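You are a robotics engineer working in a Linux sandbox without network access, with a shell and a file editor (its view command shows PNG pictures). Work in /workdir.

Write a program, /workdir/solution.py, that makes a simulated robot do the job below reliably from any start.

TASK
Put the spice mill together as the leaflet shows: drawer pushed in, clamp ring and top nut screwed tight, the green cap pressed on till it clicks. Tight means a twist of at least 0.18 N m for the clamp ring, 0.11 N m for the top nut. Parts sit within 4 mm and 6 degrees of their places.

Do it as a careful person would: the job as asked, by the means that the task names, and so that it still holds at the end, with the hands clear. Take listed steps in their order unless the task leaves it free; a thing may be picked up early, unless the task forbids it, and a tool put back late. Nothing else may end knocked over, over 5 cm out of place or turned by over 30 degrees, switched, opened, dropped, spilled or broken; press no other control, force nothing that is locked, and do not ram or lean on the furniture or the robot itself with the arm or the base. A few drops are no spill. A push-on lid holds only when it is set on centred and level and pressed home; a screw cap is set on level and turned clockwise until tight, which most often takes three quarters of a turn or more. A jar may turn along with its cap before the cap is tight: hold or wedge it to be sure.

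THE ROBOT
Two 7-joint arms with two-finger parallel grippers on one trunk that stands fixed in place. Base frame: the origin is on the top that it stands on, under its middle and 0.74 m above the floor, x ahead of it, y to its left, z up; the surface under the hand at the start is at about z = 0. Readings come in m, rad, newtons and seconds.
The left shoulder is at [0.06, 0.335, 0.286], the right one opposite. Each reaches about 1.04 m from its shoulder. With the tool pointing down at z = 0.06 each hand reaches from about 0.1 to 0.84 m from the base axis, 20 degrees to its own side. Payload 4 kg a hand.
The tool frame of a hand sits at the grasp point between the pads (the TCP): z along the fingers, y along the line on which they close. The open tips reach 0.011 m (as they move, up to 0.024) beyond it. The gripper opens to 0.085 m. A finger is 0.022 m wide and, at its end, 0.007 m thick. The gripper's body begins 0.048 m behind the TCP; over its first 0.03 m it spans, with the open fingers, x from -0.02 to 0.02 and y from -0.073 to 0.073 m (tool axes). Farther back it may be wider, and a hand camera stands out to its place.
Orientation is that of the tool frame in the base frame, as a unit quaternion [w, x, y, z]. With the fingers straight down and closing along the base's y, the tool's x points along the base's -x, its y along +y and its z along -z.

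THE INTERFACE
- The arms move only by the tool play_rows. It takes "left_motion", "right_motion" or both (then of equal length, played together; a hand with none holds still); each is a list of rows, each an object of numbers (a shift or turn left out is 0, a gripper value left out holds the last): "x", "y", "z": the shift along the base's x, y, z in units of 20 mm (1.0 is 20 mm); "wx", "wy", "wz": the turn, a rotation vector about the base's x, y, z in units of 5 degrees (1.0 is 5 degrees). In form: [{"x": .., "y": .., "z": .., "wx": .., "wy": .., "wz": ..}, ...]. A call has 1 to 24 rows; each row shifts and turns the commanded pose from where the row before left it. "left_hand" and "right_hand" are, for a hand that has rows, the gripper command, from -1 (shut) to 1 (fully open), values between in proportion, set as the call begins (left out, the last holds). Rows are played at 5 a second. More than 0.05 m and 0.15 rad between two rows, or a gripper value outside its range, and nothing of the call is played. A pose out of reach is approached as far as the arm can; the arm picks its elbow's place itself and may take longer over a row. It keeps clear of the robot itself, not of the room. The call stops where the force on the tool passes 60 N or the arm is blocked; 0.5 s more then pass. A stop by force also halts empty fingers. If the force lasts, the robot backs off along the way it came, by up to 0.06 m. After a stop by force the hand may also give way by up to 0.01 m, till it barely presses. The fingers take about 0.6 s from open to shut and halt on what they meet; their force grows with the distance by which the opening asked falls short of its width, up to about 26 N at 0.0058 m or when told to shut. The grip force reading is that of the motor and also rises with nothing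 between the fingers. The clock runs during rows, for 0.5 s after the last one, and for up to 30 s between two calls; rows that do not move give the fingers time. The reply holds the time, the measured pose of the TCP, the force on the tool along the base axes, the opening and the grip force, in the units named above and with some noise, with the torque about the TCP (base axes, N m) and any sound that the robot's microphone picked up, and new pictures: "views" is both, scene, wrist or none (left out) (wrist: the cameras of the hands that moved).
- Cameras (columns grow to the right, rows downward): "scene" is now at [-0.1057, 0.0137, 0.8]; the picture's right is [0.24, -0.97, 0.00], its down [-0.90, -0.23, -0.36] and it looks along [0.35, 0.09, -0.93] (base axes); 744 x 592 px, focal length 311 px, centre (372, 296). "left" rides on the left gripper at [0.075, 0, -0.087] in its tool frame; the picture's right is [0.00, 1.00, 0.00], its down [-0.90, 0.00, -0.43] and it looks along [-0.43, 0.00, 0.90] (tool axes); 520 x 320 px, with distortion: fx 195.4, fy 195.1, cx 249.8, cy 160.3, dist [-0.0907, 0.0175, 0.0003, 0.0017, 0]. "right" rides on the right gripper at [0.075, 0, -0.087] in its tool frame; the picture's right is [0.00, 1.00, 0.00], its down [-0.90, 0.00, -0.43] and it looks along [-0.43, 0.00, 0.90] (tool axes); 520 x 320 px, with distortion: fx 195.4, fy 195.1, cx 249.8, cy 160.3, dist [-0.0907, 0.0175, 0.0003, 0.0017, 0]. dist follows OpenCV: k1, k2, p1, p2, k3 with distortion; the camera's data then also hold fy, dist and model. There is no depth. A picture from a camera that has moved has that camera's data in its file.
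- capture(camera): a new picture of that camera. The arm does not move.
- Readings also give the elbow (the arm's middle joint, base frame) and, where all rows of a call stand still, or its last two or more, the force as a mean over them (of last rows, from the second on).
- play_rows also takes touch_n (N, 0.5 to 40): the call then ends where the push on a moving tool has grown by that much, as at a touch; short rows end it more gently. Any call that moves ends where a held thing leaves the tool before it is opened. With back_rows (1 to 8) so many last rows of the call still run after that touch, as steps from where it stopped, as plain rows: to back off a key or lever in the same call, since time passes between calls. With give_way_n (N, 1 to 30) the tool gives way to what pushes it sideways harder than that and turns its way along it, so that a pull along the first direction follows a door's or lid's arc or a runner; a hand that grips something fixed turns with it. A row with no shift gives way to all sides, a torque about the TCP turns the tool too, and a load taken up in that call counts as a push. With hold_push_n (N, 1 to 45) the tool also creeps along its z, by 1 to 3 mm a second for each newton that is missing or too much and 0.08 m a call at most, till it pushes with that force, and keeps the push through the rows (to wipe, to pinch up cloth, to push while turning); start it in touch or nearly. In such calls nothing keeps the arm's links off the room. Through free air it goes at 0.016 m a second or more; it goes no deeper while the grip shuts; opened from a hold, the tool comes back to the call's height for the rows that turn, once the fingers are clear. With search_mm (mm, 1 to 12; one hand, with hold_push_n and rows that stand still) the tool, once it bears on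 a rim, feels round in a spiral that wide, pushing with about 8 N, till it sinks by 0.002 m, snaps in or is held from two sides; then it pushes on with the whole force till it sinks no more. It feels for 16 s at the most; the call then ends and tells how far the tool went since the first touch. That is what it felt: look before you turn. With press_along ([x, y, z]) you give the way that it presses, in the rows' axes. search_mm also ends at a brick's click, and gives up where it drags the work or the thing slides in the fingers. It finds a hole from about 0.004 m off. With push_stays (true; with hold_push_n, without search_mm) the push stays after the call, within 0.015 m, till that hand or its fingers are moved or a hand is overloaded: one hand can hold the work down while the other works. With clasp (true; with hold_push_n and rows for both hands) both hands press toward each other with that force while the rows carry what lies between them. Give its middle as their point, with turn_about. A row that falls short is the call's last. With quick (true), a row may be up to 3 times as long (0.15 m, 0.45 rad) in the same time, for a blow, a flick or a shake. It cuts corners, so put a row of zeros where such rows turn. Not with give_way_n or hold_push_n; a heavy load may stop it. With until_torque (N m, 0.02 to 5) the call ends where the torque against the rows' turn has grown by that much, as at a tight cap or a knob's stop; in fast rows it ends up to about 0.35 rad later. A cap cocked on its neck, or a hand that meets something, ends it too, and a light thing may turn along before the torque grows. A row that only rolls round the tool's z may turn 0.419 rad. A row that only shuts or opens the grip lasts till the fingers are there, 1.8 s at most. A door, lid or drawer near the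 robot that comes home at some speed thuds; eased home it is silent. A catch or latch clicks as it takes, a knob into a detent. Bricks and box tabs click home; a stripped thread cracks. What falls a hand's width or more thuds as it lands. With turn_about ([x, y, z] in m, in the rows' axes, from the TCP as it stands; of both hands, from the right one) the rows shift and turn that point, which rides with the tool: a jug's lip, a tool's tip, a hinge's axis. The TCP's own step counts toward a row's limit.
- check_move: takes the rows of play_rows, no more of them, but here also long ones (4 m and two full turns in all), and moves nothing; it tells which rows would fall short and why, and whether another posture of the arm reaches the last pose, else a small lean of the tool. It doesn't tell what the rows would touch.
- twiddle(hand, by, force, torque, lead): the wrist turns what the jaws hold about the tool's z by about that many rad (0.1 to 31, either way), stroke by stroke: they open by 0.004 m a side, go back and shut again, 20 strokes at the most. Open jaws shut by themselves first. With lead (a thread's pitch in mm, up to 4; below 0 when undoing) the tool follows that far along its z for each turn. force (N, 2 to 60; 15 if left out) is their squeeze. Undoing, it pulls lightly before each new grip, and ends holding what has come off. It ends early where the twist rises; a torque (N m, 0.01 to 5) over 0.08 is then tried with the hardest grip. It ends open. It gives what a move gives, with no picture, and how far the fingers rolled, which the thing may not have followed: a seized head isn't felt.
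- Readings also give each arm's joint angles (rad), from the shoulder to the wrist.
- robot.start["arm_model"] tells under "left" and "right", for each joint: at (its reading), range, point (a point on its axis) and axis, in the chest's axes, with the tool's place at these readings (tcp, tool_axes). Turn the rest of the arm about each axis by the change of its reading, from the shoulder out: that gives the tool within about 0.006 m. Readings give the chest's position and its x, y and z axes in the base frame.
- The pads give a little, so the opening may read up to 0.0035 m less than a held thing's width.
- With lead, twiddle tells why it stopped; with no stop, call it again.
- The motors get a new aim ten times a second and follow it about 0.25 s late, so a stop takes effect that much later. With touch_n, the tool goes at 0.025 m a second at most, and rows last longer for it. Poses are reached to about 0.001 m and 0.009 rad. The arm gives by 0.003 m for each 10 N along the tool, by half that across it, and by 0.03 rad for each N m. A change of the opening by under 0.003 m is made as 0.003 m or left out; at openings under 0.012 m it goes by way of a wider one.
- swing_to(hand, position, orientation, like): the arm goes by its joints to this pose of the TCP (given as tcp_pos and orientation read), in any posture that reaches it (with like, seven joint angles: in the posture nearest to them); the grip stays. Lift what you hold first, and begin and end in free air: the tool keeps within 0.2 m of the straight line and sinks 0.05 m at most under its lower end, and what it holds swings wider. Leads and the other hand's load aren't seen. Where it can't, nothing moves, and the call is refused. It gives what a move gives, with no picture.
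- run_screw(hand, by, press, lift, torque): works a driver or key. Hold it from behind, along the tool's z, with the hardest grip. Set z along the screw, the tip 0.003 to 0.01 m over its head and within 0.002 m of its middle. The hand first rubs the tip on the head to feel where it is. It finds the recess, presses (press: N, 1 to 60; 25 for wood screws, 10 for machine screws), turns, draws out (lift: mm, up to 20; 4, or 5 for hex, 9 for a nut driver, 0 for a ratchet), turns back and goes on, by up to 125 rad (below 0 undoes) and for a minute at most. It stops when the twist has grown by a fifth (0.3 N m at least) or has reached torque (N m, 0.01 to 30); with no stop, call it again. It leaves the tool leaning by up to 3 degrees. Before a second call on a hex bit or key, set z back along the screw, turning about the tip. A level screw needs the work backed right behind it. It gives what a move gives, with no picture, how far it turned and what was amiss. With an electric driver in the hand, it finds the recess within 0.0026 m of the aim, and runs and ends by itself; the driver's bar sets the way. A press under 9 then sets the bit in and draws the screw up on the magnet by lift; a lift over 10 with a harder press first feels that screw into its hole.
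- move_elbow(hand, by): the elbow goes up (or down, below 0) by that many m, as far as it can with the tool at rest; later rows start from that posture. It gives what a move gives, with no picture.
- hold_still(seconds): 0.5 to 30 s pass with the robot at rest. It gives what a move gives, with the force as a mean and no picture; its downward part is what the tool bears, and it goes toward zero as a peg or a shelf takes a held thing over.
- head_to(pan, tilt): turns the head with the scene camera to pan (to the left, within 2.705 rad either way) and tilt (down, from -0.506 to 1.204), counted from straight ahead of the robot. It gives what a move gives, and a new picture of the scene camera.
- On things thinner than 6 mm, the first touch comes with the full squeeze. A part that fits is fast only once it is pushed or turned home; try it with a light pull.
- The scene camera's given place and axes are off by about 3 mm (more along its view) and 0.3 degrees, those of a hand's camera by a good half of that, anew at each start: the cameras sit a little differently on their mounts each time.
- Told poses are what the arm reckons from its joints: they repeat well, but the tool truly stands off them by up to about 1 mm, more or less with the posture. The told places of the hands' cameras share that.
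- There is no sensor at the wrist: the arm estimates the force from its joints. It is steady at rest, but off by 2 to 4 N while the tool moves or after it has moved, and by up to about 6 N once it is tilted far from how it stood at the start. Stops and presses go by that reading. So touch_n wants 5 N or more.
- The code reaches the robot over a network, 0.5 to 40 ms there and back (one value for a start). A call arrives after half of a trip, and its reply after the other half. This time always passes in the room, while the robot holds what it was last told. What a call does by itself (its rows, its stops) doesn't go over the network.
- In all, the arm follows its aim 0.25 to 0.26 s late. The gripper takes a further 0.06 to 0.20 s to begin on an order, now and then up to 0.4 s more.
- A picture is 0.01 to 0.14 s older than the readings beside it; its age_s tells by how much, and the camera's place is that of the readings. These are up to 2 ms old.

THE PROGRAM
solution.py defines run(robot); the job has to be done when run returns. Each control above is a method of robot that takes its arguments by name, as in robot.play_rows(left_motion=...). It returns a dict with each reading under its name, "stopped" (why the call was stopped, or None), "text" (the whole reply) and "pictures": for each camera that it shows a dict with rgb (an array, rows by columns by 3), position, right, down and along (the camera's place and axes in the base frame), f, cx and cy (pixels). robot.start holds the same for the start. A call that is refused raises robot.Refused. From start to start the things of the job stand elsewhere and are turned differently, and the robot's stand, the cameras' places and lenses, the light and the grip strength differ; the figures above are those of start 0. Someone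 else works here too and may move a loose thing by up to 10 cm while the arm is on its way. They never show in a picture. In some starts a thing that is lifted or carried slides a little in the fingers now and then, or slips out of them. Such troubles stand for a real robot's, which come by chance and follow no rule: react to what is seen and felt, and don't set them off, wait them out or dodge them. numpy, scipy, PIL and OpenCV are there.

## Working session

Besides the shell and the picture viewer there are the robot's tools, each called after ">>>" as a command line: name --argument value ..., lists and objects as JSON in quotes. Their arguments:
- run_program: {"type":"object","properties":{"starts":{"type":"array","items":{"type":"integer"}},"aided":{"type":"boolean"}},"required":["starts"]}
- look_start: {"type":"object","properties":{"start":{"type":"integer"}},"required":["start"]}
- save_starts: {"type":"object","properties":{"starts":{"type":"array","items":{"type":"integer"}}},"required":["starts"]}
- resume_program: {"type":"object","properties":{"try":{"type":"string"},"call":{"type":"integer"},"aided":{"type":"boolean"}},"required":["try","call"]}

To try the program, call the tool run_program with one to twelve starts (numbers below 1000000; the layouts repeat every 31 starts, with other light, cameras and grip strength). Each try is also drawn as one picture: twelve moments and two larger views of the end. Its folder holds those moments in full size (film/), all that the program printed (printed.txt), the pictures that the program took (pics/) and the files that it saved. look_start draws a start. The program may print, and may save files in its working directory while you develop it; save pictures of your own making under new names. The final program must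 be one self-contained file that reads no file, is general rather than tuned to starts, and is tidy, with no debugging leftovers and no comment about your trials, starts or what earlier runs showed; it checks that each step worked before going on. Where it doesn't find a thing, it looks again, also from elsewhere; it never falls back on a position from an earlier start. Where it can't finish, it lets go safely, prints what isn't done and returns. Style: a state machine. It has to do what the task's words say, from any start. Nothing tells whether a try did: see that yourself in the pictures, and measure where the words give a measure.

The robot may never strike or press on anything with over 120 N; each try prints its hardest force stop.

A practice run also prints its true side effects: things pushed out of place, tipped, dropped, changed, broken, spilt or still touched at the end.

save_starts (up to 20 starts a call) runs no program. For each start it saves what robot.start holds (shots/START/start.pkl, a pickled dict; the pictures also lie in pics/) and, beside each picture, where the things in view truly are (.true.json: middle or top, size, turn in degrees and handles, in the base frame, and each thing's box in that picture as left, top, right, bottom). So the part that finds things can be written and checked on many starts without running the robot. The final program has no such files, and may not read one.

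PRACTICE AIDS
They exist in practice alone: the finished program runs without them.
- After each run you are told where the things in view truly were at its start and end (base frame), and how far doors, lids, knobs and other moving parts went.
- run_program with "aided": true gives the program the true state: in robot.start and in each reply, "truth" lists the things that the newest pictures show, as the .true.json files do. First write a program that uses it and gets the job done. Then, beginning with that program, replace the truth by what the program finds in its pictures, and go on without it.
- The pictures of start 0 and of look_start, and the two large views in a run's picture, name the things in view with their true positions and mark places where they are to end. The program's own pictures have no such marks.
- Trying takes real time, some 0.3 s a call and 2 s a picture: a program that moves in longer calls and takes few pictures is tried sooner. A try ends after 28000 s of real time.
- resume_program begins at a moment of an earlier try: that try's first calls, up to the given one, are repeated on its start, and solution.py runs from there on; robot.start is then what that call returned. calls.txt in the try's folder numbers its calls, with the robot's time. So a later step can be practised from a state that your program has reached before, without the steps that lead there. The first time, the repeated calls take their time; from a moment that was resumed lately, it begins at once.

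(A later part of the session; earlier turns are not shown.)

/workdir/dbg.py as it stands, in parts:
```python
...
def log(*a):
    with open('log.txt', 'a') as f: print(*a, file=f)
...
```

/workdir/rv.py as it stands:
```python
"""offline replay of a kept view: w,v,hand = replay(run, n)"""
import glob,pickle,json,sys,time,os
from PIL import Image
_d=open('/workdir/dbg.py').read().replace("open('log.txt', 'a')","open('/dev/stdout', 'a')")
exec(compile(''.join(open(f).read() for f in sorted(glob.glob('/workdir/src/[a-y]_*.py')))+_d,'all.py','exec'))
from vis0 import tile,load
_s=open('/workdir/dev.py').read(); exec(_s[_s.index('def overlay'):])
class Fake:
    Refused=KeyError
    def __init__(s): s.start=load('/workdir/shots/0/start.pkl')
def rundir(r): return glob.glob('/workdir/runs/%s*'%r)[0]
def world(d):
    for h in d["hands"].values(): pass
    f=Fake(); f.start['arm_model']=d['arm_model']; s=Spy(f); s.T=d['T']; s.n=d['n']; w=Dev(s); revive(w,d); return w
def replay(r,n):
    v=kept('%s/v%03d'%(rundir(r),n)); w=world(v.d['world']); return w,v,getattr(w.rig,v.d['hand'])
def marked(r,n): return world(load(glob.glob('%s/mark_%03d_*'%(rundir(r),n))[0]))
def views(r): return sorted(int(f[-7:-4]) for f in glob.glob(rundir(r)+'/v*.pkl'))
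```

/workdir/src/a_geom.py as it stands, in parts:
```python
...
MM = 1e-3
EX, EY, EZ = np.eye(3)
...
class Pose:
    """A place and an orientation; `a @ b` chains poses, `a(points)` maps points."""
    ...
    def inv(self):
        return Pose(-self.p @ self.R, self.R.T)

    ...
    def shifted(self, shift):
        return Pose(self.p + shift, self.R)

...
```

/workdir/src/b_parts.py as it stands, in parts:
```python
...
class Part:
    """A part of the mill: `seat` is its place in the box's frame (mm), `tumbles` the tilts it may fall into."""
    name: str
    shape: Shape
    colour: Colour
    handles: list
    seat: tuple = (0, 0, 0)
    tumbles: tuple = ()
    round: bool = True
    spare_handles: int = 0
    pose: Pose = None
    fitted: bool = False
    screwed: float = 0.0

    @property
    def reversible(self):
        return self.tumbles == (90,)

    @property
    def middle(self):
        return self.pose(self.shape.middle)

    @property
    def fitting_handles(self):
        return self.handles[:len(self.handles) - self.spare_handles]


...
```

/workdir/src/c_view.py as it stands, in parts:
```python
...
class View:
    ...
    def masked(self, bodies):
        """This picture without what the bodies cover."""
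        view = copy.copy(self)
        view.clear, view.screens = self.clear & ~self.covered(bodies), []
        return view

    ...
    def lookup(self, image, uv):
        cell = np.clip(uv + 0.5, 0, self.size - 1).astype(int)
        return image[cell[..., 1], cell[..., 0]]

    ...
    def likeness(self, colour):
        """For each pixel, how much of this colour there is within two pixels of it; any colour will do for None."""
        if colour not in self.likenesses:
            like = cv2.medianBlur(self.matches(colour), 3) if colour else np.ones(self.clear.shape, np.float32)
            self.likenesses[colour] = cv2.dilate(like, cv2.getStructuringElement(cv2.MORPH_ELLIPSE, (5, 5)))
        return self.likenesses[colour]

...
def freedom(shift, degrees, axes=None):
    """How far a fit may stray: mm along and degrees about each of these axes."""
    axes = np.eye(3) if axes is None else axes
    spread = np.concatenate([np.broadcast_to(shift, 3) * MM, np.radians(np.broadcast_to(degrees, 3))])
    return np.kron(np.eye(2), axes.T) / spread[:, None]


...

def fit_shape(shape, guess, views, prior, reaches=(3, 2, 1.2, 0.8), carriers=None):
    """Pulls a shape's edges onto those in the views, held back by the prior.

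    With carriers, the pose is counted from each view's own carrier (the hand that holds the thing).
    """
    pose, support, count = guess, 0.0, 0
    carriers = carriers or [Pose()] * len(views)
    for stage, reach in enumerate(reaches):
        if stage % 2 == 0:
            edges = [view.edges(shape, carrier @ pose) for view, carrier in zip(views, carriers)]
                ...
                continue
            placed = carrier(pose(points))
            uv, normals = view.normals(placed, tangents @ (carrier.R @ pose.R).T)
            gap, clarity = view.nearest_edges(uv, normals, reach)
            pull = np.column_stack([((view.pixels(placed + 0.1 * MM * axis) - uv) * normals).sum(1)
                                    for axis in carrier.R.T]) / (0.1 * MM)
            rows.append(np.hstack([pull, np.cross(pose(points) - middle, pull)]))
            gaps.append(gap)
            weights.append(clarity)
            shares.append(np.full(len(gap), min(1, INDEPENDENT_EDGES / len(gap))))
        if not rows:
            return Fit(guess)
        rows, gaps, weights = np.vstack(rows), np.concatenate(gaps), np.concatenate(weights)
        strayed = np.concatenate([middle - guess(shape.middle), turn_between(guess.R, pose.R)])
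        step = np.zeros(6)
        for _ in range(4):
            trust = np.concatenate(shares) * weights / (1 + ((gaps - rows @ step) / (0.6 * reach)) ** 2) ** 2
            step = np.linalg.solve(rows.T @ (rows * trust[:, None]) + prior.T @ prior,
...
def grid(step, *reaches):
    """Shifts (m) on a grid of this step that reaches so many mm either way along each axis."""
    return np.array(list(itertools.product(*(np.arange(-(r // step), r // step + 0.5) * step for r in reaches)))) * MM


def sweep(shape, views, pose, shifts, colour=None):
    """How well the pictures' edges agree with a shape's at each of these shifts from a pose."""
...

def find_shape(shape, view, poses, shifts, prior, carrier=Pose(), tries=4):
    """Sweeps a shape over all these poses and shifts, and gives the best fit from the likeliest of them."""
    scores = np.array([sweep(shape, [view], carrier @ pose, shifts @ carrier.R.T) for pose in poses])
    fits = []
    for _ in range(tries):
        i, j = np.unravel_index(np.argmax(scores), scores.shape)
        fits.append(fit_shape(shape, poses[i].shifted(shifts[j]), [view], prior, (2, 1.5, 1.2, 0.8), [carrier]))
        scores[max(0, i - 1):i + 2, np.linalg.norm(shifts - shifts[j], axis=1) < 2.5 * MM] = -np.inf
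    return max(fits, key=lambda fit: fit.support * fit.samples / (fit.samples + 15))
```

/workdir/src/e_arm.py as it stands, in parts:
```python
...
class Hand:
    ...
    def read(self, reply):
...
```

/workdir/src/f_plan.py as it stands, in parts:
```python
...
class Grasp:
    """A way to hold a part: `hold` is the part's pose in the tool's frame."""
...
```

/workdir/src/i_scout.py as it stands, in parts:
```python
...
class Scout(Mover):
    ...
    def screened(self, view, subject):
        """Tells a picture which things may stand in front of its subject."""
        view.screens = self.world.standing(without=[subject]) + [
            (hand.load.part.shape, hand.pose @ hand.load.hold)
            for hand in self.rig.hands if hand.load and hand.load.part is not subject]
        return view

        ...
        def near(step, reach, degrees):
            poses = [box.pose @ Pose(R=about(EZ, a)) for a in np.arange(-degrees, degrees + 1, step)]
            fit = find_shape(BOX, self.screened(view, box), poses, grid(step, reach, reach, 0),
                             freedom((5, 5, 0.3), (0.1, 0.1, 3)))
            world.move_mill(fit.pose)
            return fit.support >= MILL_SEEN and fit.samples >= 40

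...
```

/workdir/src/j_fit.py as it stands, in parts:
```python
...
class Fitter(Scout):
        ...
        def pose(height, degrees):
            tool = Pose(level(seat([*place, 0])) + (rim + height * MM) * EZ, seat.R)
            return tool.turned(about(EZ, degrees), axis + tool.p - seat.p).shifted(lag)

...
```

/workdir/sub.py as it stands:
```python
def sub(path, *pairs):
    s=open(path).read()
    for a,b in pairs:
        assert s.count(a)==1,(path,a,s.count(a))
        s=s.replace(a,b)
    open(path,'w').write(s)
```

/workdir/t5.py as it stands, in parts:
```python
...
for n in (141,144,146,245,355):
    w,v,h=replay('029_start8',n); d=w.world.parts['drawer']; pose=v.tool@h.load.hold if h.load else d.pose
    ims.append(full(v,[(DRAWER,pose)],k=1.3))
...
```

>>> run_program --starts '[3,11]' --aided true

```text
start 3: the program ran to its end; ended at 196 s after 110 calls; force stops 0; side effects: mill tip is still touched; picture: runs/032_start3/film.png
truly, at the start (base frame, m): spice mill box middle [0.243, 0.124, 0.053], turned -166.0 degrees; mill drawer middle [0.271, 0.439, 0.032], turned -89.0 degrees; burr ring middle [0.286, 0.339, 0.023], turned -111.0 degrees; mill spindle middle [0.39, 0.27, 0.078], turned -90.0 degrees; mill hopper middle [0.501, -0.048, 0.03], turned 171.0 degrees; hopper lid middle [0.372, -0.277, 0.024], turned 87.0 degrees; thrust washer middle [0.452, 0.335, 0.016], turned 97.0 degrees; mill crank middle [0.253, -0.217, 0.035], turned 76.0 degrees; lock collar middle [0.213, 0.333, 0.016], turned -154.0 degrees; crank knob middle [0.153, -0.075, 0.013], turned -20.0 degrees; clamp ring middle [0.152, 0.251, 0.008], turned 32.0 degrees; top nut middle [0.267, -0.115, 0.021], turned -111.0 degrees;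 knob cap middle [0.247, -0.288, 0.019], turned -41.0 degrees; spice mill leaflet middle [0.58, 0.31, 0.133], turned -90.0 degrees; white work board middle [0.34, 0.12, 0.012], turned -90.0 degrees; checked towel middle [0.325, 0.67, 0.024], its own corners [[0.222, 0.757, 0.005], [0.299, 0.677, 0.001], [0.443, 0.678, 0.001], [0.359, 0.562, 0.002]], 16% lying open
truly, at the end (base frame, m): spice mill box middle [0.243, 0.124, 0.053], turned -166.0 degrees; mill drawer middle [0.271, 0.439, 0.032], turned -89.0 degrees; burr ring middle [0.286, 0.339, 0.023], turned -111.0 degrees; mill spindle middle [0.39, 0.27, 0.078], turned -90.0 degrees; mill hopper middle [0.501, -0.048, 0.03], turned 171.0 degrees; hopper lid middle [0.372, -0.277, 0.024], turned 87.0 degrees; mill crank middle [0.253, -0.214, 0.035], turned 75.0 degrees; lock collar middle [0.213, 0.333, 0.016], turned -154.0 degrees; crank knob middle [0.153, -0.075, 0.013], turned -20.0 degrees; clamp ring middle [0.152, 0.251, 0.008], turned 32.0 degrees; top nut middle [0.267, -0.115, 0.021], turned -111.0 degrees; knob cap middle [0.259, -0.188, 0.064], turned -57.0 degrees; yellow t-shirt middle [0.31, -0.447, 0.032], its own corners (two of the hem, then the upper outer ends) [[0.315, -0.526, 0.001], [0.306, -0.454, 0.001], [0.409, -0.398, 0.001], [0.234, -0.502, 0.001]], the middle of its top edge [0.333, -0.363, 0.005], 20% lying open; white work board middle [0.34, 0.12, 0.012], turned -90.0 degrees

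start 11: the program ran to its end; ended at 174 s after 99 calls; force stops 0; side effects: mill tip is still touched; picture: runs/032_start11/film.png
truly, at the start (base frame, m): spice mill box middle [0.307, 0.215, 0.053], turned 9.0 degrees; mill drawer middle [0.319, 0.487, 0.032], turned 88.0 degrees; burr ring middle [0.348, 0.397, 0.023], turned 104.0 degrees; mill spindle middle [0.39, 0.32, 0.078], turned -90.0 degrees; mill hopper middle [0.496, 0.044, 0.031], turned -61.0 degrees; hopper lid middle [0.367, -0.217, 0.024], turned 119.0 degrees; thrust washer middle [0.417, 0.254, 0.016], turned 28.0 degrees; mill crank middle [0.231, -0.016, 0.035], turned -65.0 degrees; lock collar middle [0.207, 0.384, 0.016], turned -155.0 degrees; crank knob middle [0.222, -0.227, 0.025], turned -145.0 degrees; clamp ring middle [0.159, 0.152, 0.008], turned 35.0 degrees; top nut middle [0.256, -0.131, 0.021], turned -139.0 degrees; knob cap middle [0.201, -0.12, 0.019], turned 7.0 degrees; spice mill leaflet middle [0.58, 0.36, 0.133], turned -90.0 degrees; white work board middle [0.34, 0.17, 0.012], turned -90.0 degrees
truly, at the end (base frame, m): spice mill box middle [0.307, 0.215, 0.053], turned 9.0 degrees; mill drawer middle [0.319, 0.487, 0.032], turned 88.0 degrees; burr ring middle [0.348, 0.397, 0.023], turned 104.0 degrees; mill spindle middle [0.39, 0.32, 0.078], turned -90.0 degrees; mill hopper middle [0.496, 0.044, 0.031], turned -61.0 degrees; hopper lid middle [0.367, -0.217, 0.024], turned 119.0 degrees; thrust washer middle [0.417, 0.254, 0.016], turned 28.0 degrees; mill crank middle [0.234, -0.017, 0.035], turned -77.0 degrees; lock collar middle [0.207, 0.384, 0.016], turned -155.0 degrees; crank knob middle [0.222, -0.227, 0.025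], turned -145.0 degrees; clamp ring middle [0.159, 0.152, 0.008], turned 35.0 degrees; top nut middle [0.256, -0.131, 0.021], turned -139.0 degrees; knob cap middle [0.241, -0.046, 0.057], turned 49.0 degrees; white work board middle [0.34, 0.17, 0.012], turned -90.0 degrees; yellow t-shirt middle [0.31, -0.397, 0.032], its own corners (two of the hem, then the upper outer ends) [[0.315, -0.476, 0.001], [0.306, -0.404, 0.001], [0.409, -0.348, 0.001], [0.234, -0.452, 0.001]], the middle of its top edge [0.333, -0.313, 0.005], 20% lying open
```

```bash
cd /workdir; for s in 3 11; do tail -n +14 runs/032_start$s/log.txt | cut -c1-330; done
```

```text
  #27 t78 inspect cap at [ 248 -288   18] tilt 0/0 err [ 0.5  0.3 -0.5] q 0.63(t0)
  #33 t98 close_on cap left pitch 0 open 30 now 15.7 True
  #34 t99 hold cap change [ 3.5  0.  -0. ] [-0. -0. -0.] ['0.34/40'] at [ 245 -290   18] tilt 0/0 err [-1.7 -2.4 -0.5]
off [1.7 2.2 0. ] {'name': 'knob cap', 'centre': [0.261, -0.186, 0.088], 'size': [0.016, 0.016, 0.013], 'yaw': -56.0, 'tilt': 0, 'foot_top_z': [0.082, 0.095]} {'name': 'mill crank', 'centre': [0.253, -0.217, 0.035], 'size': [0.083, 0.023, 0.046], 'yaw': 76.0, 'tilt': 0, 'foot_top_z': [0.012, 0.058]}
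dab -4 0 5 -> [-2.5  0.3  7. ] F [-0.1  0.6  2.3] stopped in row 8 (left hand): the force on the tool changed 
dab -3 0 5 -> [-1.7  0.3  7.1] F [-1.  -0.4  2. ] stopped in row 7 (left hand): the force on the tool changed 
dab -2 0 5 -> [-0.8  0.   1.4] F [-0.7  0.6  1.7] 
dab -1 0 5 -> [ 0.2 -0.1  5.7] F [-0.3  1.3  1.4] stopped in row 8 (left hand): the force on the tool changed 
dab 0 0 5 -> [1.6 0.1 6.9] F [-0.6  1.8  2.9] stopped in row 7 (left hand): the force on the tool changed 
dab 1 0 5 -> [2.7 0.1 7. ] F [-1.1 -0.1  2.7] stopped in row 8 (left hand): the force on the tool changed 
dab 2 0 5 -> [3.4 0.6 7. ] F [0.1 0.6 3. ] stopped in row 7 (left hand): the force on the tool changed 
dab 3 0 5 -> [4.7 0.2 6.9] F [-0.4  0.9  2.1] stopped in row 6 (left hand): the force on the tool changed 
dab 4 0 5 -> [5.4 0.1 7.1] F [-0.3  0.   2. ] stopped in row 8 (left hand): the force on the tool changed 
   cap [0.257, -0.191, 0.065] 0 crank [0.253, -0.216, 0.035] 74.0 0
dab 0 -4 5 -> [ 1.2 -4.   7. ] F [-1.   0.6  2.1] stopped in row 8 (left hand): the force on the tool changed 
dab 0 -3 5 -> [ 1.4 -3.1  7. ] F [0.6 0.5 2.4] stopped in row 6 (left hand): the force on the tool changed 
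dab 0 -2 5 -> [ 1.6 -1.8  6.9] F [-0.2  1.1  1.7] stopped in row 7 (left hand): the force on the tool changed 
dab 0 -1 5 -> [ 1.8 -1.1  7.1] F [-1.7  0.1  0.5] stopped in row 8 (left hand): the force on the tool changed 
dab 0 1 5 -> [0.4 0.5 5.5] F [-0.1  0.6  1.7] stopped in row 8 (left hand): the force on the tool changed 
dab 0 2 5 -> [1.4 2.  7. ] F [ 0.7 -0.1  2.3] stopped in row 8 (left hand): the force on the tool changed 
dab 0 3 5 -> [1.4 3.1 7.2] F [-0.3  0.2  1.4] stopped in row 8 (left hand): the force on the tool changed 
dab 0 4 5 -> [2. 4. 7.] F [-0.7  1.   1.9] stopped in row 7 (left hand): the force on the tool changed 
   cap [0.257, -0.185, 0.064] 0 crank [0.252, -0.216, 0.035] 74.0 0
dab 0 3 12 -> [1.4 2.7 7.1] F [0.2 0.6 2.6] stopped in row 14 (left hand): the force on the tool changed
   cap [0.258, -0.186, 0.064] 1 crank [0.252, -0.216, 0.035] 74.0 0
dab 3 0 12 -> [4.4 0.  6.2] F [-1.6 -0.2  2. ] stopped in row 15 (left hand): the force on the tool changed
   cap [0.258, -0.19, 0.064] 7 crank [0.252, -0.216, 0.035] 74.0 0
dab 2 0 12 -> [ 4.  -0.4  5.2] F [ 0.1 -0.5  1.4] stopped in row 16 (left hand): the force on the tool changed
   cap [0.258, -0.189, 0.063] 13 crank [0.252, -0.216, 0.035] 74.0 0
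dab 1 0 12 -> [ 1.8 -0.8  0.1] F [0.2 0.3 3.4] stopped in row 20 (left hand): the force on the tool changed
   cap [0.26, -0.189, 0.058] 13 crank [0.252, -0.218, 0.035] 74.0 0
dab 0 0 12 -> [ 2.1 -0.2  5.4] F [-1.9  0.9  2.6] stopped in row 14 (left hand): the force on the tool changed
   cap [0.259, -0.188, 0.064] 13 crank [0.253, -0.214, 0.035] 75.0 0
  #32 t86 inspect cap at [ 200 -119   18] tilt 0/0 err [-1.2  0.5 -0.6] q 0.69(t0) 0.60(t0)
  #38 t103 close_on cap left pitch 0 open 30 now 15.6 True
  #39 t104 hold cap change [-2.9 -0.  -0. ] [ 0. -0. -0.] ['0.34/38'] at [ 202 -118   19] tilt 0/1 err [ 2.5  0.5 -1.5]
off [-1.2 -1.7  0. ] {'name': 'knob cap', 'centre': [0.243, -0.046, 0.088], 'size': [0.016, 0.016, 0.013], 'yaw': 49.0, 'tilt': 1, 'foot_top_z': [0.081, 0.094]} {'name': 'mill crank', 'centre': [0.231, -0.016, 0.035], 'size': [0.083, 0.023, 0.046], 'yaw': -65.0, 'tilt': 0, 'foot_top_z': [0.012, 0.058]}
dab -4 0 5 -> [-3.8 -0.1  6.4] F [ 0.6 -2.4  4.1] stopped in row 7 (left hand): the force on the tool changed 
dab -3 0 5 -> [-2.4 -0.5  6.3] F [-0.2 -0.1  0.5] stopped in row 8 (left hand): the force on the tool changed 
dab -2 0 5 -> [-1.9 -0.2  1.5] F [ 0.3 -0.4  0.9] 
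dab -1 0 5 -> [-0.9 -0.1  1.7] F [-0.6 -2.   2.2] 
dab 0 0 5 -> [0.2 0.1 1.1] F [-1.1 -1.8  1.9] 
dab 1 0 5 -> [ 1.2 -0.   1.3] F [-0.4  0.8  2.1] 
dab 2 0 5 -> [ 2.2 -0.1  0.8] F [-2.2 -0.4  3.4] 
dab 3 0 5 -> [3.5 0.4 0.8] F [ 0.2 -1.   1.8] 
dab 4 0 5 -> [4.3 0.1 5. ] F [-0.4 -0.6  1.4] stopped in row 7 (left hand): the force on the tool changed 
   cap [0.242, -0.048, 0.063] 1 crank [0.235, -0.018, 0.035] -77.0 0
dab 0 -4 5 -> [ 0.8 -4.6  6.7] F [-1.2  0.9  2.6] stopped in row 8 (left hand): the force on the tool changed 
dab 0 -3 5 -> [ 0.5 -3.4  6.8] F [-1.2  0.8  1.2] stopped in row 8 (left hand): the force on the tool changed 
dab 0 -2 5 -> [ 0.9 -2.1  6.5] F [-0.3 -0.1  3.4] stopped in row 6 (left hand): the force on the tool changed 
dab 0 -1 5 -> [ 0.6 -1.4  6.3] F [-0.6  0.2  3.2] stopped in row 8 (left hand): the force on the tool changed 
dab 0 1 5 -> [0.8 0.5 6.6] F [-0.8 -0.8  3.8] stopped in row 7 (left hand): the force on the tool changed 
dab 0 2 5 -> [0.7 1.7 6.4] F [ 0.2 -1.7  3.6] stopped in row 7 (left hand): the force on the tool changed 
dab 0 3 5 -> [0.8 2.7 6.6] F [-1.  -1.1  2.9] stopped in row 8 (left hand): the force on the tool changed 
dab 0 4 5 -> [0.5 3.7 6.5] F [-0.2 -1.5  1.4] stopped in row 8 (left hand): the force on the tool changed 
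   cap [0.241, -0.043, 0.064] 1 crank [0.235, -0.018, 0.035] -77.0 0
  #98 said: the left tool went since the first touch: [-0.0002, -0.0001, -0.0008] | heard: snap | stopped in row 3 (left hand): it sank and bears again, or is held from two sides; the commanded pose is now the me
search [ 3.5  1.6 -1.3] the left tool went since the first touch: [-0.0002, -0.0001, -0.0008] | heard: snap | stopped in row 3 (left hand): it sank and bears again, or is held from two sides; the commanded pose is now the measured one
   cap [0.241, -0.046, 0.057] 0 crank [0.234, -0.017, 0.035] -77.0 0
```

```bash
cd /workdir
python3 - <<'E'
from sub import sub
sub('src/c_view.py',
("def fit_shape(shape, guess, views, prior, reaches=(3, 2, 1.2, 0.8), carriers=None):\n    \"\"\"Pulls a shape's edges onto those in the views, held back by the prior.",
 "def fit_shape(shape, guess, views, prior, reaches=(3, 2, 1.2, 0.8), carriers=None, colour=None):\n    \"\"\"Pulls a shape's edges onto those of its colour in the views, held back by the prior."),
("            weights.append(clarity)\n","            weights.append(clarity * view.lookup(view.likeness(colour), uv))\n"),
('''def find_shape(shape, view, poses, shifts, prior, carrier=Pose(), tries=4):
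    """Sweeps a shape over all these poses and shifts, and gives the best fit from the likeliest of them."""
    scores = np.array([sweep(shape, [view], carrier @ pose, shifts @ carrier.R.T) for pose in poses])
    fits = []
    for _ in range(tries):
        i, j = np.unravel_index(np.argmax(scores), scores.shape)
        fits.append(fit_shape(shape, poses[i].shifted(shifts[j]), [view], prior, (2, 1.5, 1.2, 0.8), [carrier]))
        scores[max(0, i - 1):i + 2, np.linalg.norm(shifts - shifts[j], axis=1) < 2.5 * MM] = -np.inf
    return max(fits, key=lambda fit: fit.support * fit.samples / (fit.samples + 15))''',
'''def find_shape(shape, view, poses, shifts, prior, carrier=Pose(), colour=None, margin=0.0):
    """Sweeps a shape over all these poses and shifts, and gives the best fit from the likeliest of them.

    A fit that is shifted far has to beat one that is not by the margin.
    """
    def doubt(shift):
        return margin * np.minimum(1, np.linalg.norm(shift, axis=-1) / (4 * MM)) ** 2

    scores = np.array([sweep(shape, [view], carrier @ pose, shifts @ carrier.R.T, colour) for pose in poses])
    scores -= doubt(shifts)
    fits = []
    while len(fits) < 4 and np.isfinite(scores.max()):
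        i, j = np.unravel_index(np.argmax(scores), scores.shape)
        fit = fit_shape(shape, poses[i].shifted(shifts[j]), [view], prior, (2, 1.5, 1.2, 0.8), [carrier], colour)
        fits.append((doubt(fit.pose.p - poses[i].p) - fit.support * fit.samples / (fit.samples + 15), fit))
        scores[max(0, i - 1):i + 2, np.linalg.norm(shifts - shifts[j], axis=1) < 2.5 * MM] = -np.inf
    return min(fits, key=by_cost)[1]'''))
sub('src/b_parts.py',('''    @property
    def middle(self):
        return self.pose(self.shape.middle)
''','''    @property
    def middle(self):
        return self.pose(self.shape.middle)

    @property
    def tint(self):
        """Its colour, unless it is bare metal, which mirrors whatever is near."""
        return None if self.colour.dark else self.colour
'''))
E
cat > t.py <<'E'
from rv import *
import re
for r in ('029_start2','029_start8','030_start41','030_start5','032_start3','032_start11'):
    L=open(rundir(r)+'/log.txt').read()
    for n,kind,name in re.findall(r'#(\d+) t\d+ (hold|slide|seated) ([a-z ]+?) (?:change|kept|True|False)',L):
        n=int(n)
        try: w,v,h=replay(r,n)
        except Exception as e: print(r,n,'x',repr(e)[:50]); continue
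        p=w.world.parts[name]; out=[]
        for col,mg in ((None,0),(None,.12),(p.tint,.12)):
            if kind=='seated':
                if name in('drawer','crank') :
                    seat=w.world.seat(p); 
                    if name=='drawer': f=find_shape(p.shape,w.screened(v,p),[seat],(grid(1,0,20,0)-0.018*EY)@seat.R.T,freedom((1.5,3,1),(.5,.5,1.5),seat.R),colour=col)
                    else: f=find_shape(p.shape,w.screened(v,p),[p.pose],grid(1.5,3,3,0),freedom((2,2,.3),(.7,.7,3)),colour=col)
                else: f=find_shape(p.shape,w.screened(v,p),[p.pose],grid(1.5,1.5,1.5,0),freedom((2,2,.3),.2),colour=col)
                out.append('%.2f'%f.support)
            elif kind=='hold':
                n2=min(k for k in views(r) if k>n); 
                R=h.pose.inv@p.pose
                g=Grasp(p,p.handles[0],h,R,0)
                f=find_shape(p.shape,v.masked([]),[R],grid(1,12,0,0),freedom((2,.3,.2),.1),v.tool,col,mg)
                out.append('%.2f x%5.1f'%(f.support,(f.pose.p-R.p)[0]*1e3))
            else:
                g=h.load
                f=find_shape(p.shape,v.masked([]),[g.hold],grid(1,0,0,8)+4*MM*EZ,freedom((.1,.3,3),.1),v.tool,col,mg)
                out.append('%.2f z%5.1f'%(f.support,(f.pose.p-g.hold.p)[2]*1e3))
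        print(r,n,kind,name.ljust(14),' | '.join(out))
E
python3 t.py
```

```text
029_start2 89 hold drawer         0.57 x -0.4 | 0.57 x -0.4 | 0.56 x -0.4
029_start2 93 hold drawer         0.09 x  5.6 | 0.08 x  0.0 | 0.05 x  0.0
029_start2 95 hold drawer         0.04 x 10.0 | 0.04 x -0.0 | 0.02 x -0.1
029_start2 105 seated drawer         0.60 | 0.60 | 0.58
029_start2 119 seated drawer         0.62 | 0.62 | 0.61
029_start2 132 hold burr ring      0.40 x -0.8 | 0.40 x -0.8 | 0.40 x -0.8
029_start2 135 hold burr ring      0.00 x-12.0 | 0.00 x  0.0 | 0.00 x  0.0
029_start2 145 seated burr ring      0.63 | 0.63 | 0.63
029_start2 161 hold clamp ring     0.44 x  0.2 | 0.44 x  0.2 | 0.44 x  0.2
029_start2 164 hold clamp ring     0.06 x-12.3 | 0.04 x -0.2 | 0.04 x -0.2
029_start2 180 seated clamp ring     0.73 | 0.73 | 0.73
029_start8 141 hold drawer         0.54 x -0.3 | 0.54 x -0.3 | 0.53 x -0.3
029_start8 144 hold drawer         0.00 x-12.0 | 0.00 x  0.0 | 0.00 x  0.0
029_start8 146 hold drawer         0.00 x-12.0 | 0.00 x  0.0 | 0.00 x  0.0
029_start8 152 hold drawer         0.00 x-12.0 | 0.00 x  0.0 | 0.00 x  0.0
029_start8 154 hold drawer         0.00 x-12.0 | 0.00 x  0.0 | 0.00 x  0.0
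029_start8 160 hold drawer         0.00 x-12.0 | 0.00 x  0.0 | 0.00 x  0.0
029_start8 162 hold drawer         0.00 x-12.0 | 0.00 x  0.0 | 0.00 x  0.0
029_start8 242 hold drawer         0.47 x -0.7 | 0.47 x -0.6 | 0.47 x -0.6
029_start8 245 hold drawer         0.00 x-12.0 | 0.00 x  0.0 | 0.00 x  0.0
029_start8 247 hold drawer         0.00 x-12.0 | 0.00 x  0.0 | 0.00 x  0.0
029_start8 253 hold drawer         0.00 x-12.0 | 0.00 x  0.0 | 0.00 x  0.0
029_start8 255 hold drawer         0.00 x-12.0 | 0.00 x  0.0 | 0.00 x  0.0
029_start8 261 hold drawer         0.00 x-12.0 | 0.00 x  0.0 | 0.00 x  0.0
029_start8 263 hold drawer         0.00 x-12.0 | 0.00 x  0.0 | 0.00 x  0.0
029_start8 351 hold drawer         0.50 x -5.4 | 0.50 x -5.4 | 0.49 x -5.4
029_start8 355 hold drawer         0.00 x-12.0 | 0.00 x  0.0 | 0.00 x  0.0
029_start8 357 hold drawer         0.00 x-12.0 | 0.00 x  0.0 | 0.00 x  0.0
029_start8 367 seated drawer         0.60 | 0.60 | 0.58
029_start8 383 seated drawer         0.55 | 0.55 | 0.53
029_start8 389 hold burr ring      0.56 x -0.6 | 0.56 x -0.6 | 0.56 x -0.6
029_start8 392 hold burr ring      0.00 x-12.0 | 0.00 x  0.0 | 0.00 x  0.0
029_start8 400 seated burr ring      0.60 | 0.60 | 0.60
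029_start8 429 hold clamp ring     0.48 x  0.1 | 0.48 x  0.1 | 0.48 x  0.1
029_start8 432 hold clamp ring     0.04 x  5.0 | 0.02 x -0.0 | 0.02 x -0.0
029_start8 448 seated clamp ring     0.56 | 0.56 | 0.56
030_start41 77 hold drawer         0.55 x  0.5 | 0.55 x  0.5 | 0.53 x  0.5
030_start41 80 slide drawer         0.30 z  0.4 | 0.30 z  0.5 | 0.28 z  0.6
030_start41 82 slide drawer         0.58 z  0.0 | 0.58 z  0.0 | 0.55 z  0.0
030_start41 90 seated drawer         0.60 | 0.60 | 0.59
030_start41 99 seated drawer         0.55 | 0.55 | 0.54
030_start41 110 hold burr ring      0.57 x -0.5 | 0.57 x -0.5 | 0.57 x -0.5
030_start41 113 slide burr ring      0.55 z  0.2 | 0.55 z  0.2 | 0.55 z  0.2
030_start41 121 seated burr ring      0.63 | 0.63 | 0.63
030_start41 127 hold clamp ring     0.33 x -0.7 | 0.33 x -0.7 | 0.33 x -0.7
030_start41 130 slide clamp ring     0.40 z  0.5 | 0.40 z  0.5 | 0.40 z  0.5
030_start41 151 seated clamp ring     0.56 | 0.56 | 0.56
030_start5 69 hold drawer         0.51 x -0.3 | 0.51 x -0.3 | 0.50 x -0.3
030_start5 72 slide drawer         0.60 z  0.2 | 0.60 z  0.2 | 0.59 z  0.2
030_start5 74 slide drawer         0.63 z  0.3 | 0.64 z  0.4 | 0.63 z  0.4
030_start5 81 seated drawer         0.64 | 0.64 | 0.63
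030_start5 90 seated drawer         0.58 | 0.58 | 0.58
030_start5 109 hold burr ring      0.42 x -1.7 | 0.42 x -1.7 | 0.42 x -1.7
030_start5 112 slide burr ring      0.44 z  1.2 | 0.44 z  1.2 | 0.44 z  1.2
030_start5 125 seated burr ring      0.65 | 0.65 | 0.65
030_start5 135 hold clamp ring     0.42 x -0.8 | 0.42 x -0.8 | 0.42 x -0.8
030_start5 138 slide clamp ring     0.33 z -0.0 | 0.33 z -0.0 | 0.33 z -0.0
030_start5 160 seated clamp ring     0.54 | 0.54 | 0.54
030_start5 169 hold spindle        0.50 x -0.8 | 0.50 x -0.8 | 0.50 x -0.8
030_start5 172 slide spindle        0.54 z  0.9 | 0.54 z  0.9 | 0.54 z  0.9
030_start5 181 seated spindle        0.44 | 0.44 | 0.44
030_start5 204 hold hopper         0.32 x  1.3 | 0.32 x  1.3 | 0.25 x  0.3
030_start5 207 slide hopper         0.37 z  1.5 | 0.37 z  1.4 | 0.26 z  0.6
030_start5 218 seated hopper         0.60 | 0.60 | 0.51
030_start5 228 hold lid            0.57 x  0.1 | 0.57 x  0.1 | 0.55 x  0.1
030_start5 231 slide lid            0.74 z  0.3 | 0.74 z  0.3 | 0.71 z  0.4
030_start5 241 seated lid            0.69 | 0.69 | 0.68
030_start5 248 hold thrust washer  0.52 x -0.6 | 0.52 x -0.6 | 0.44 x -0.6
030_start5 251 seated lid            0.49 | 0.49 | 0.48
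030_start5 251 slide thrust washer  0.56 z -0.3 | 0.56 z -0.3 | 0.23 z -0.9
030_start5 260 seated thrust washer  0.54 | 0.54 | 0.48
030_start5 268 hold crank          0.58 x -2.5 | 0.58 x -2.2 | 0.55 x -2.1
030_start5 271 seated lid            0.53 | 0.53 | 0.50
030_start5 271 slide crank          0.71 z  0.3 | 0.71 z  0.2 | 0.57 z  0.1
030_start5 287 seated crank          0.65 | 0.65 | 0.56
030_start5 298 hold lock collar    0.46 x -6.7 | 0.43 x -0.4 | 0.40 x -0.3
030_start5 301 seated lid            0.52 | 0.52 | 0.50
030_start5 301 seated crank          0.64 | 0.64 | 0.60
030_start5 301 slide lock collar    0.55 z  8.6 | 0.55 z  8.6 | 0.51 z  8.6
030_start5 309 seated lock collar    0.69 | 0.69 | 0.03
030_start5 335 hold top nut        0.44 x  1.6 | 0.44 x  1.6 | 0.44 x  1.6
030_start5 338 seated lid            0.69 | 0.69 | 0.66
030_start5 338 seated crank          0.64 | 0.64 | 0.55
030_start5 338 slide top nut        0.45 z  0.5 | 0.45 z  0.5 | 0.45 z  0.5
030_start5 342 seated crank          0.72 | 0.72 | 0.68
030_start5 366 seated top nut        0.50 | 0.50 | 0.50
030_start5 386 hold knob           0.59 x  0.4 | 0.59 x  0.4 | 0.58 x  0.2
030_start5 389 seated lid            0.53 | 0.53 | 0.48
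030_start5 389 seated crank          0.15 | 0.15 | 0.09
030_start5 389 slide knob           0.65 z -0.3 | 0.65 z -0.3 | 0.61 z -0.3
030_start5 391 seated lid            0.63 | 0.63 | 0.59
030_start5 391 seated crank          0.49 | 0.49 | 0.44
030_start5 391 slide knob           0.68 z  0.0 | 0.68 z  0.0 | 0.64 z -0.1
030_start5 401 seated knob           0.53 | 0.53 | 0.50
030_start5 409 hold cap            0.33 x -3.0 | 0.33 x -2.8 | 0.14 x -2.2
030_start5 412 seated lid            0.49 | 0.49 | 0.44
030_start5 412 seated crank          0.51 | 0.51 | 0.38
030_start5 412 slide cap            0.61 z  0.8 | 0.61 z  0.8 | 0.44 z  0.8
030_start5 420 seated lid            0.47 | 0.47 | 0.41
030_start5 420 seated crank          0.60 | 0.60 | 0.58
030_start5 420 slide cap            0.50 z -1.0 | 0.50 z -1.0 | 0.22 z -1.4
030_start5 428 seated lid            0.48 | 0.48 | 0.42
030_start5 428 seated crank          0.53 | 0.53 | 0.42
030_start5 428 slide cap            0.50 z -1.3 | 0.49 z -1.2 | 0.27 z -1.7
030_start5 436 seated lid            0.46 | 0.46 | 0.41
030_start5 436 seated crank          0.56 | 0.56 | 0.43
030_start5 436 slide cap            0.49 z -1.3 | 0.49 z -1.3 | 0.23 z -1.4
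030_start5 481 hold cap            0.35 x -0.6 | 0.35 x -0.6 | 0.31 x -0.6
030_start5 484 seated lid            0.55 | 0.55 | 0.50
030_start5 484 seated crank          0.53 | 0.53 | 0.42
030_start5 484 slide cap            0.59 z -0.8 | 0.59 z -0.7 | 0.44 z -0.7
030_start5 491 seated lid            0.55 | 0.55 | 0.48
030_start5 491 seated crank          0.58 | 0.58 | 0.47
030_start5 491 slide cap            0.61 z -0.6 | 0.61 z -0.6 | 0.31 z -0.6
030_start5 499 seated lid            0.53 | 0.53 | 0.47
030_start5 499 seated crank          0.61 | 0.61 | 0.49
030_start5 499 slide cap            0.48 z -2.3 | 0.48 z -2.4 | 0.15 z  1.9
030_start5 507 seated lid            0.60 | 0.60 | 0.53
030_start5 507 seated crank          0.66 | 0.66 | 0.53
030_start5 507 slide cap            0.41 z -0.4 | 0.41 z -0.4 | 0.26 z -1.9
032_start3 34 hold cap            0.35 x 12.3 | 0.36 x  1.5 | 0.18 x  1.6
032_start11 39 hold cap            0.38 x -1.3 | 0.38 x -1.3 | 0.21 x -1.2
```

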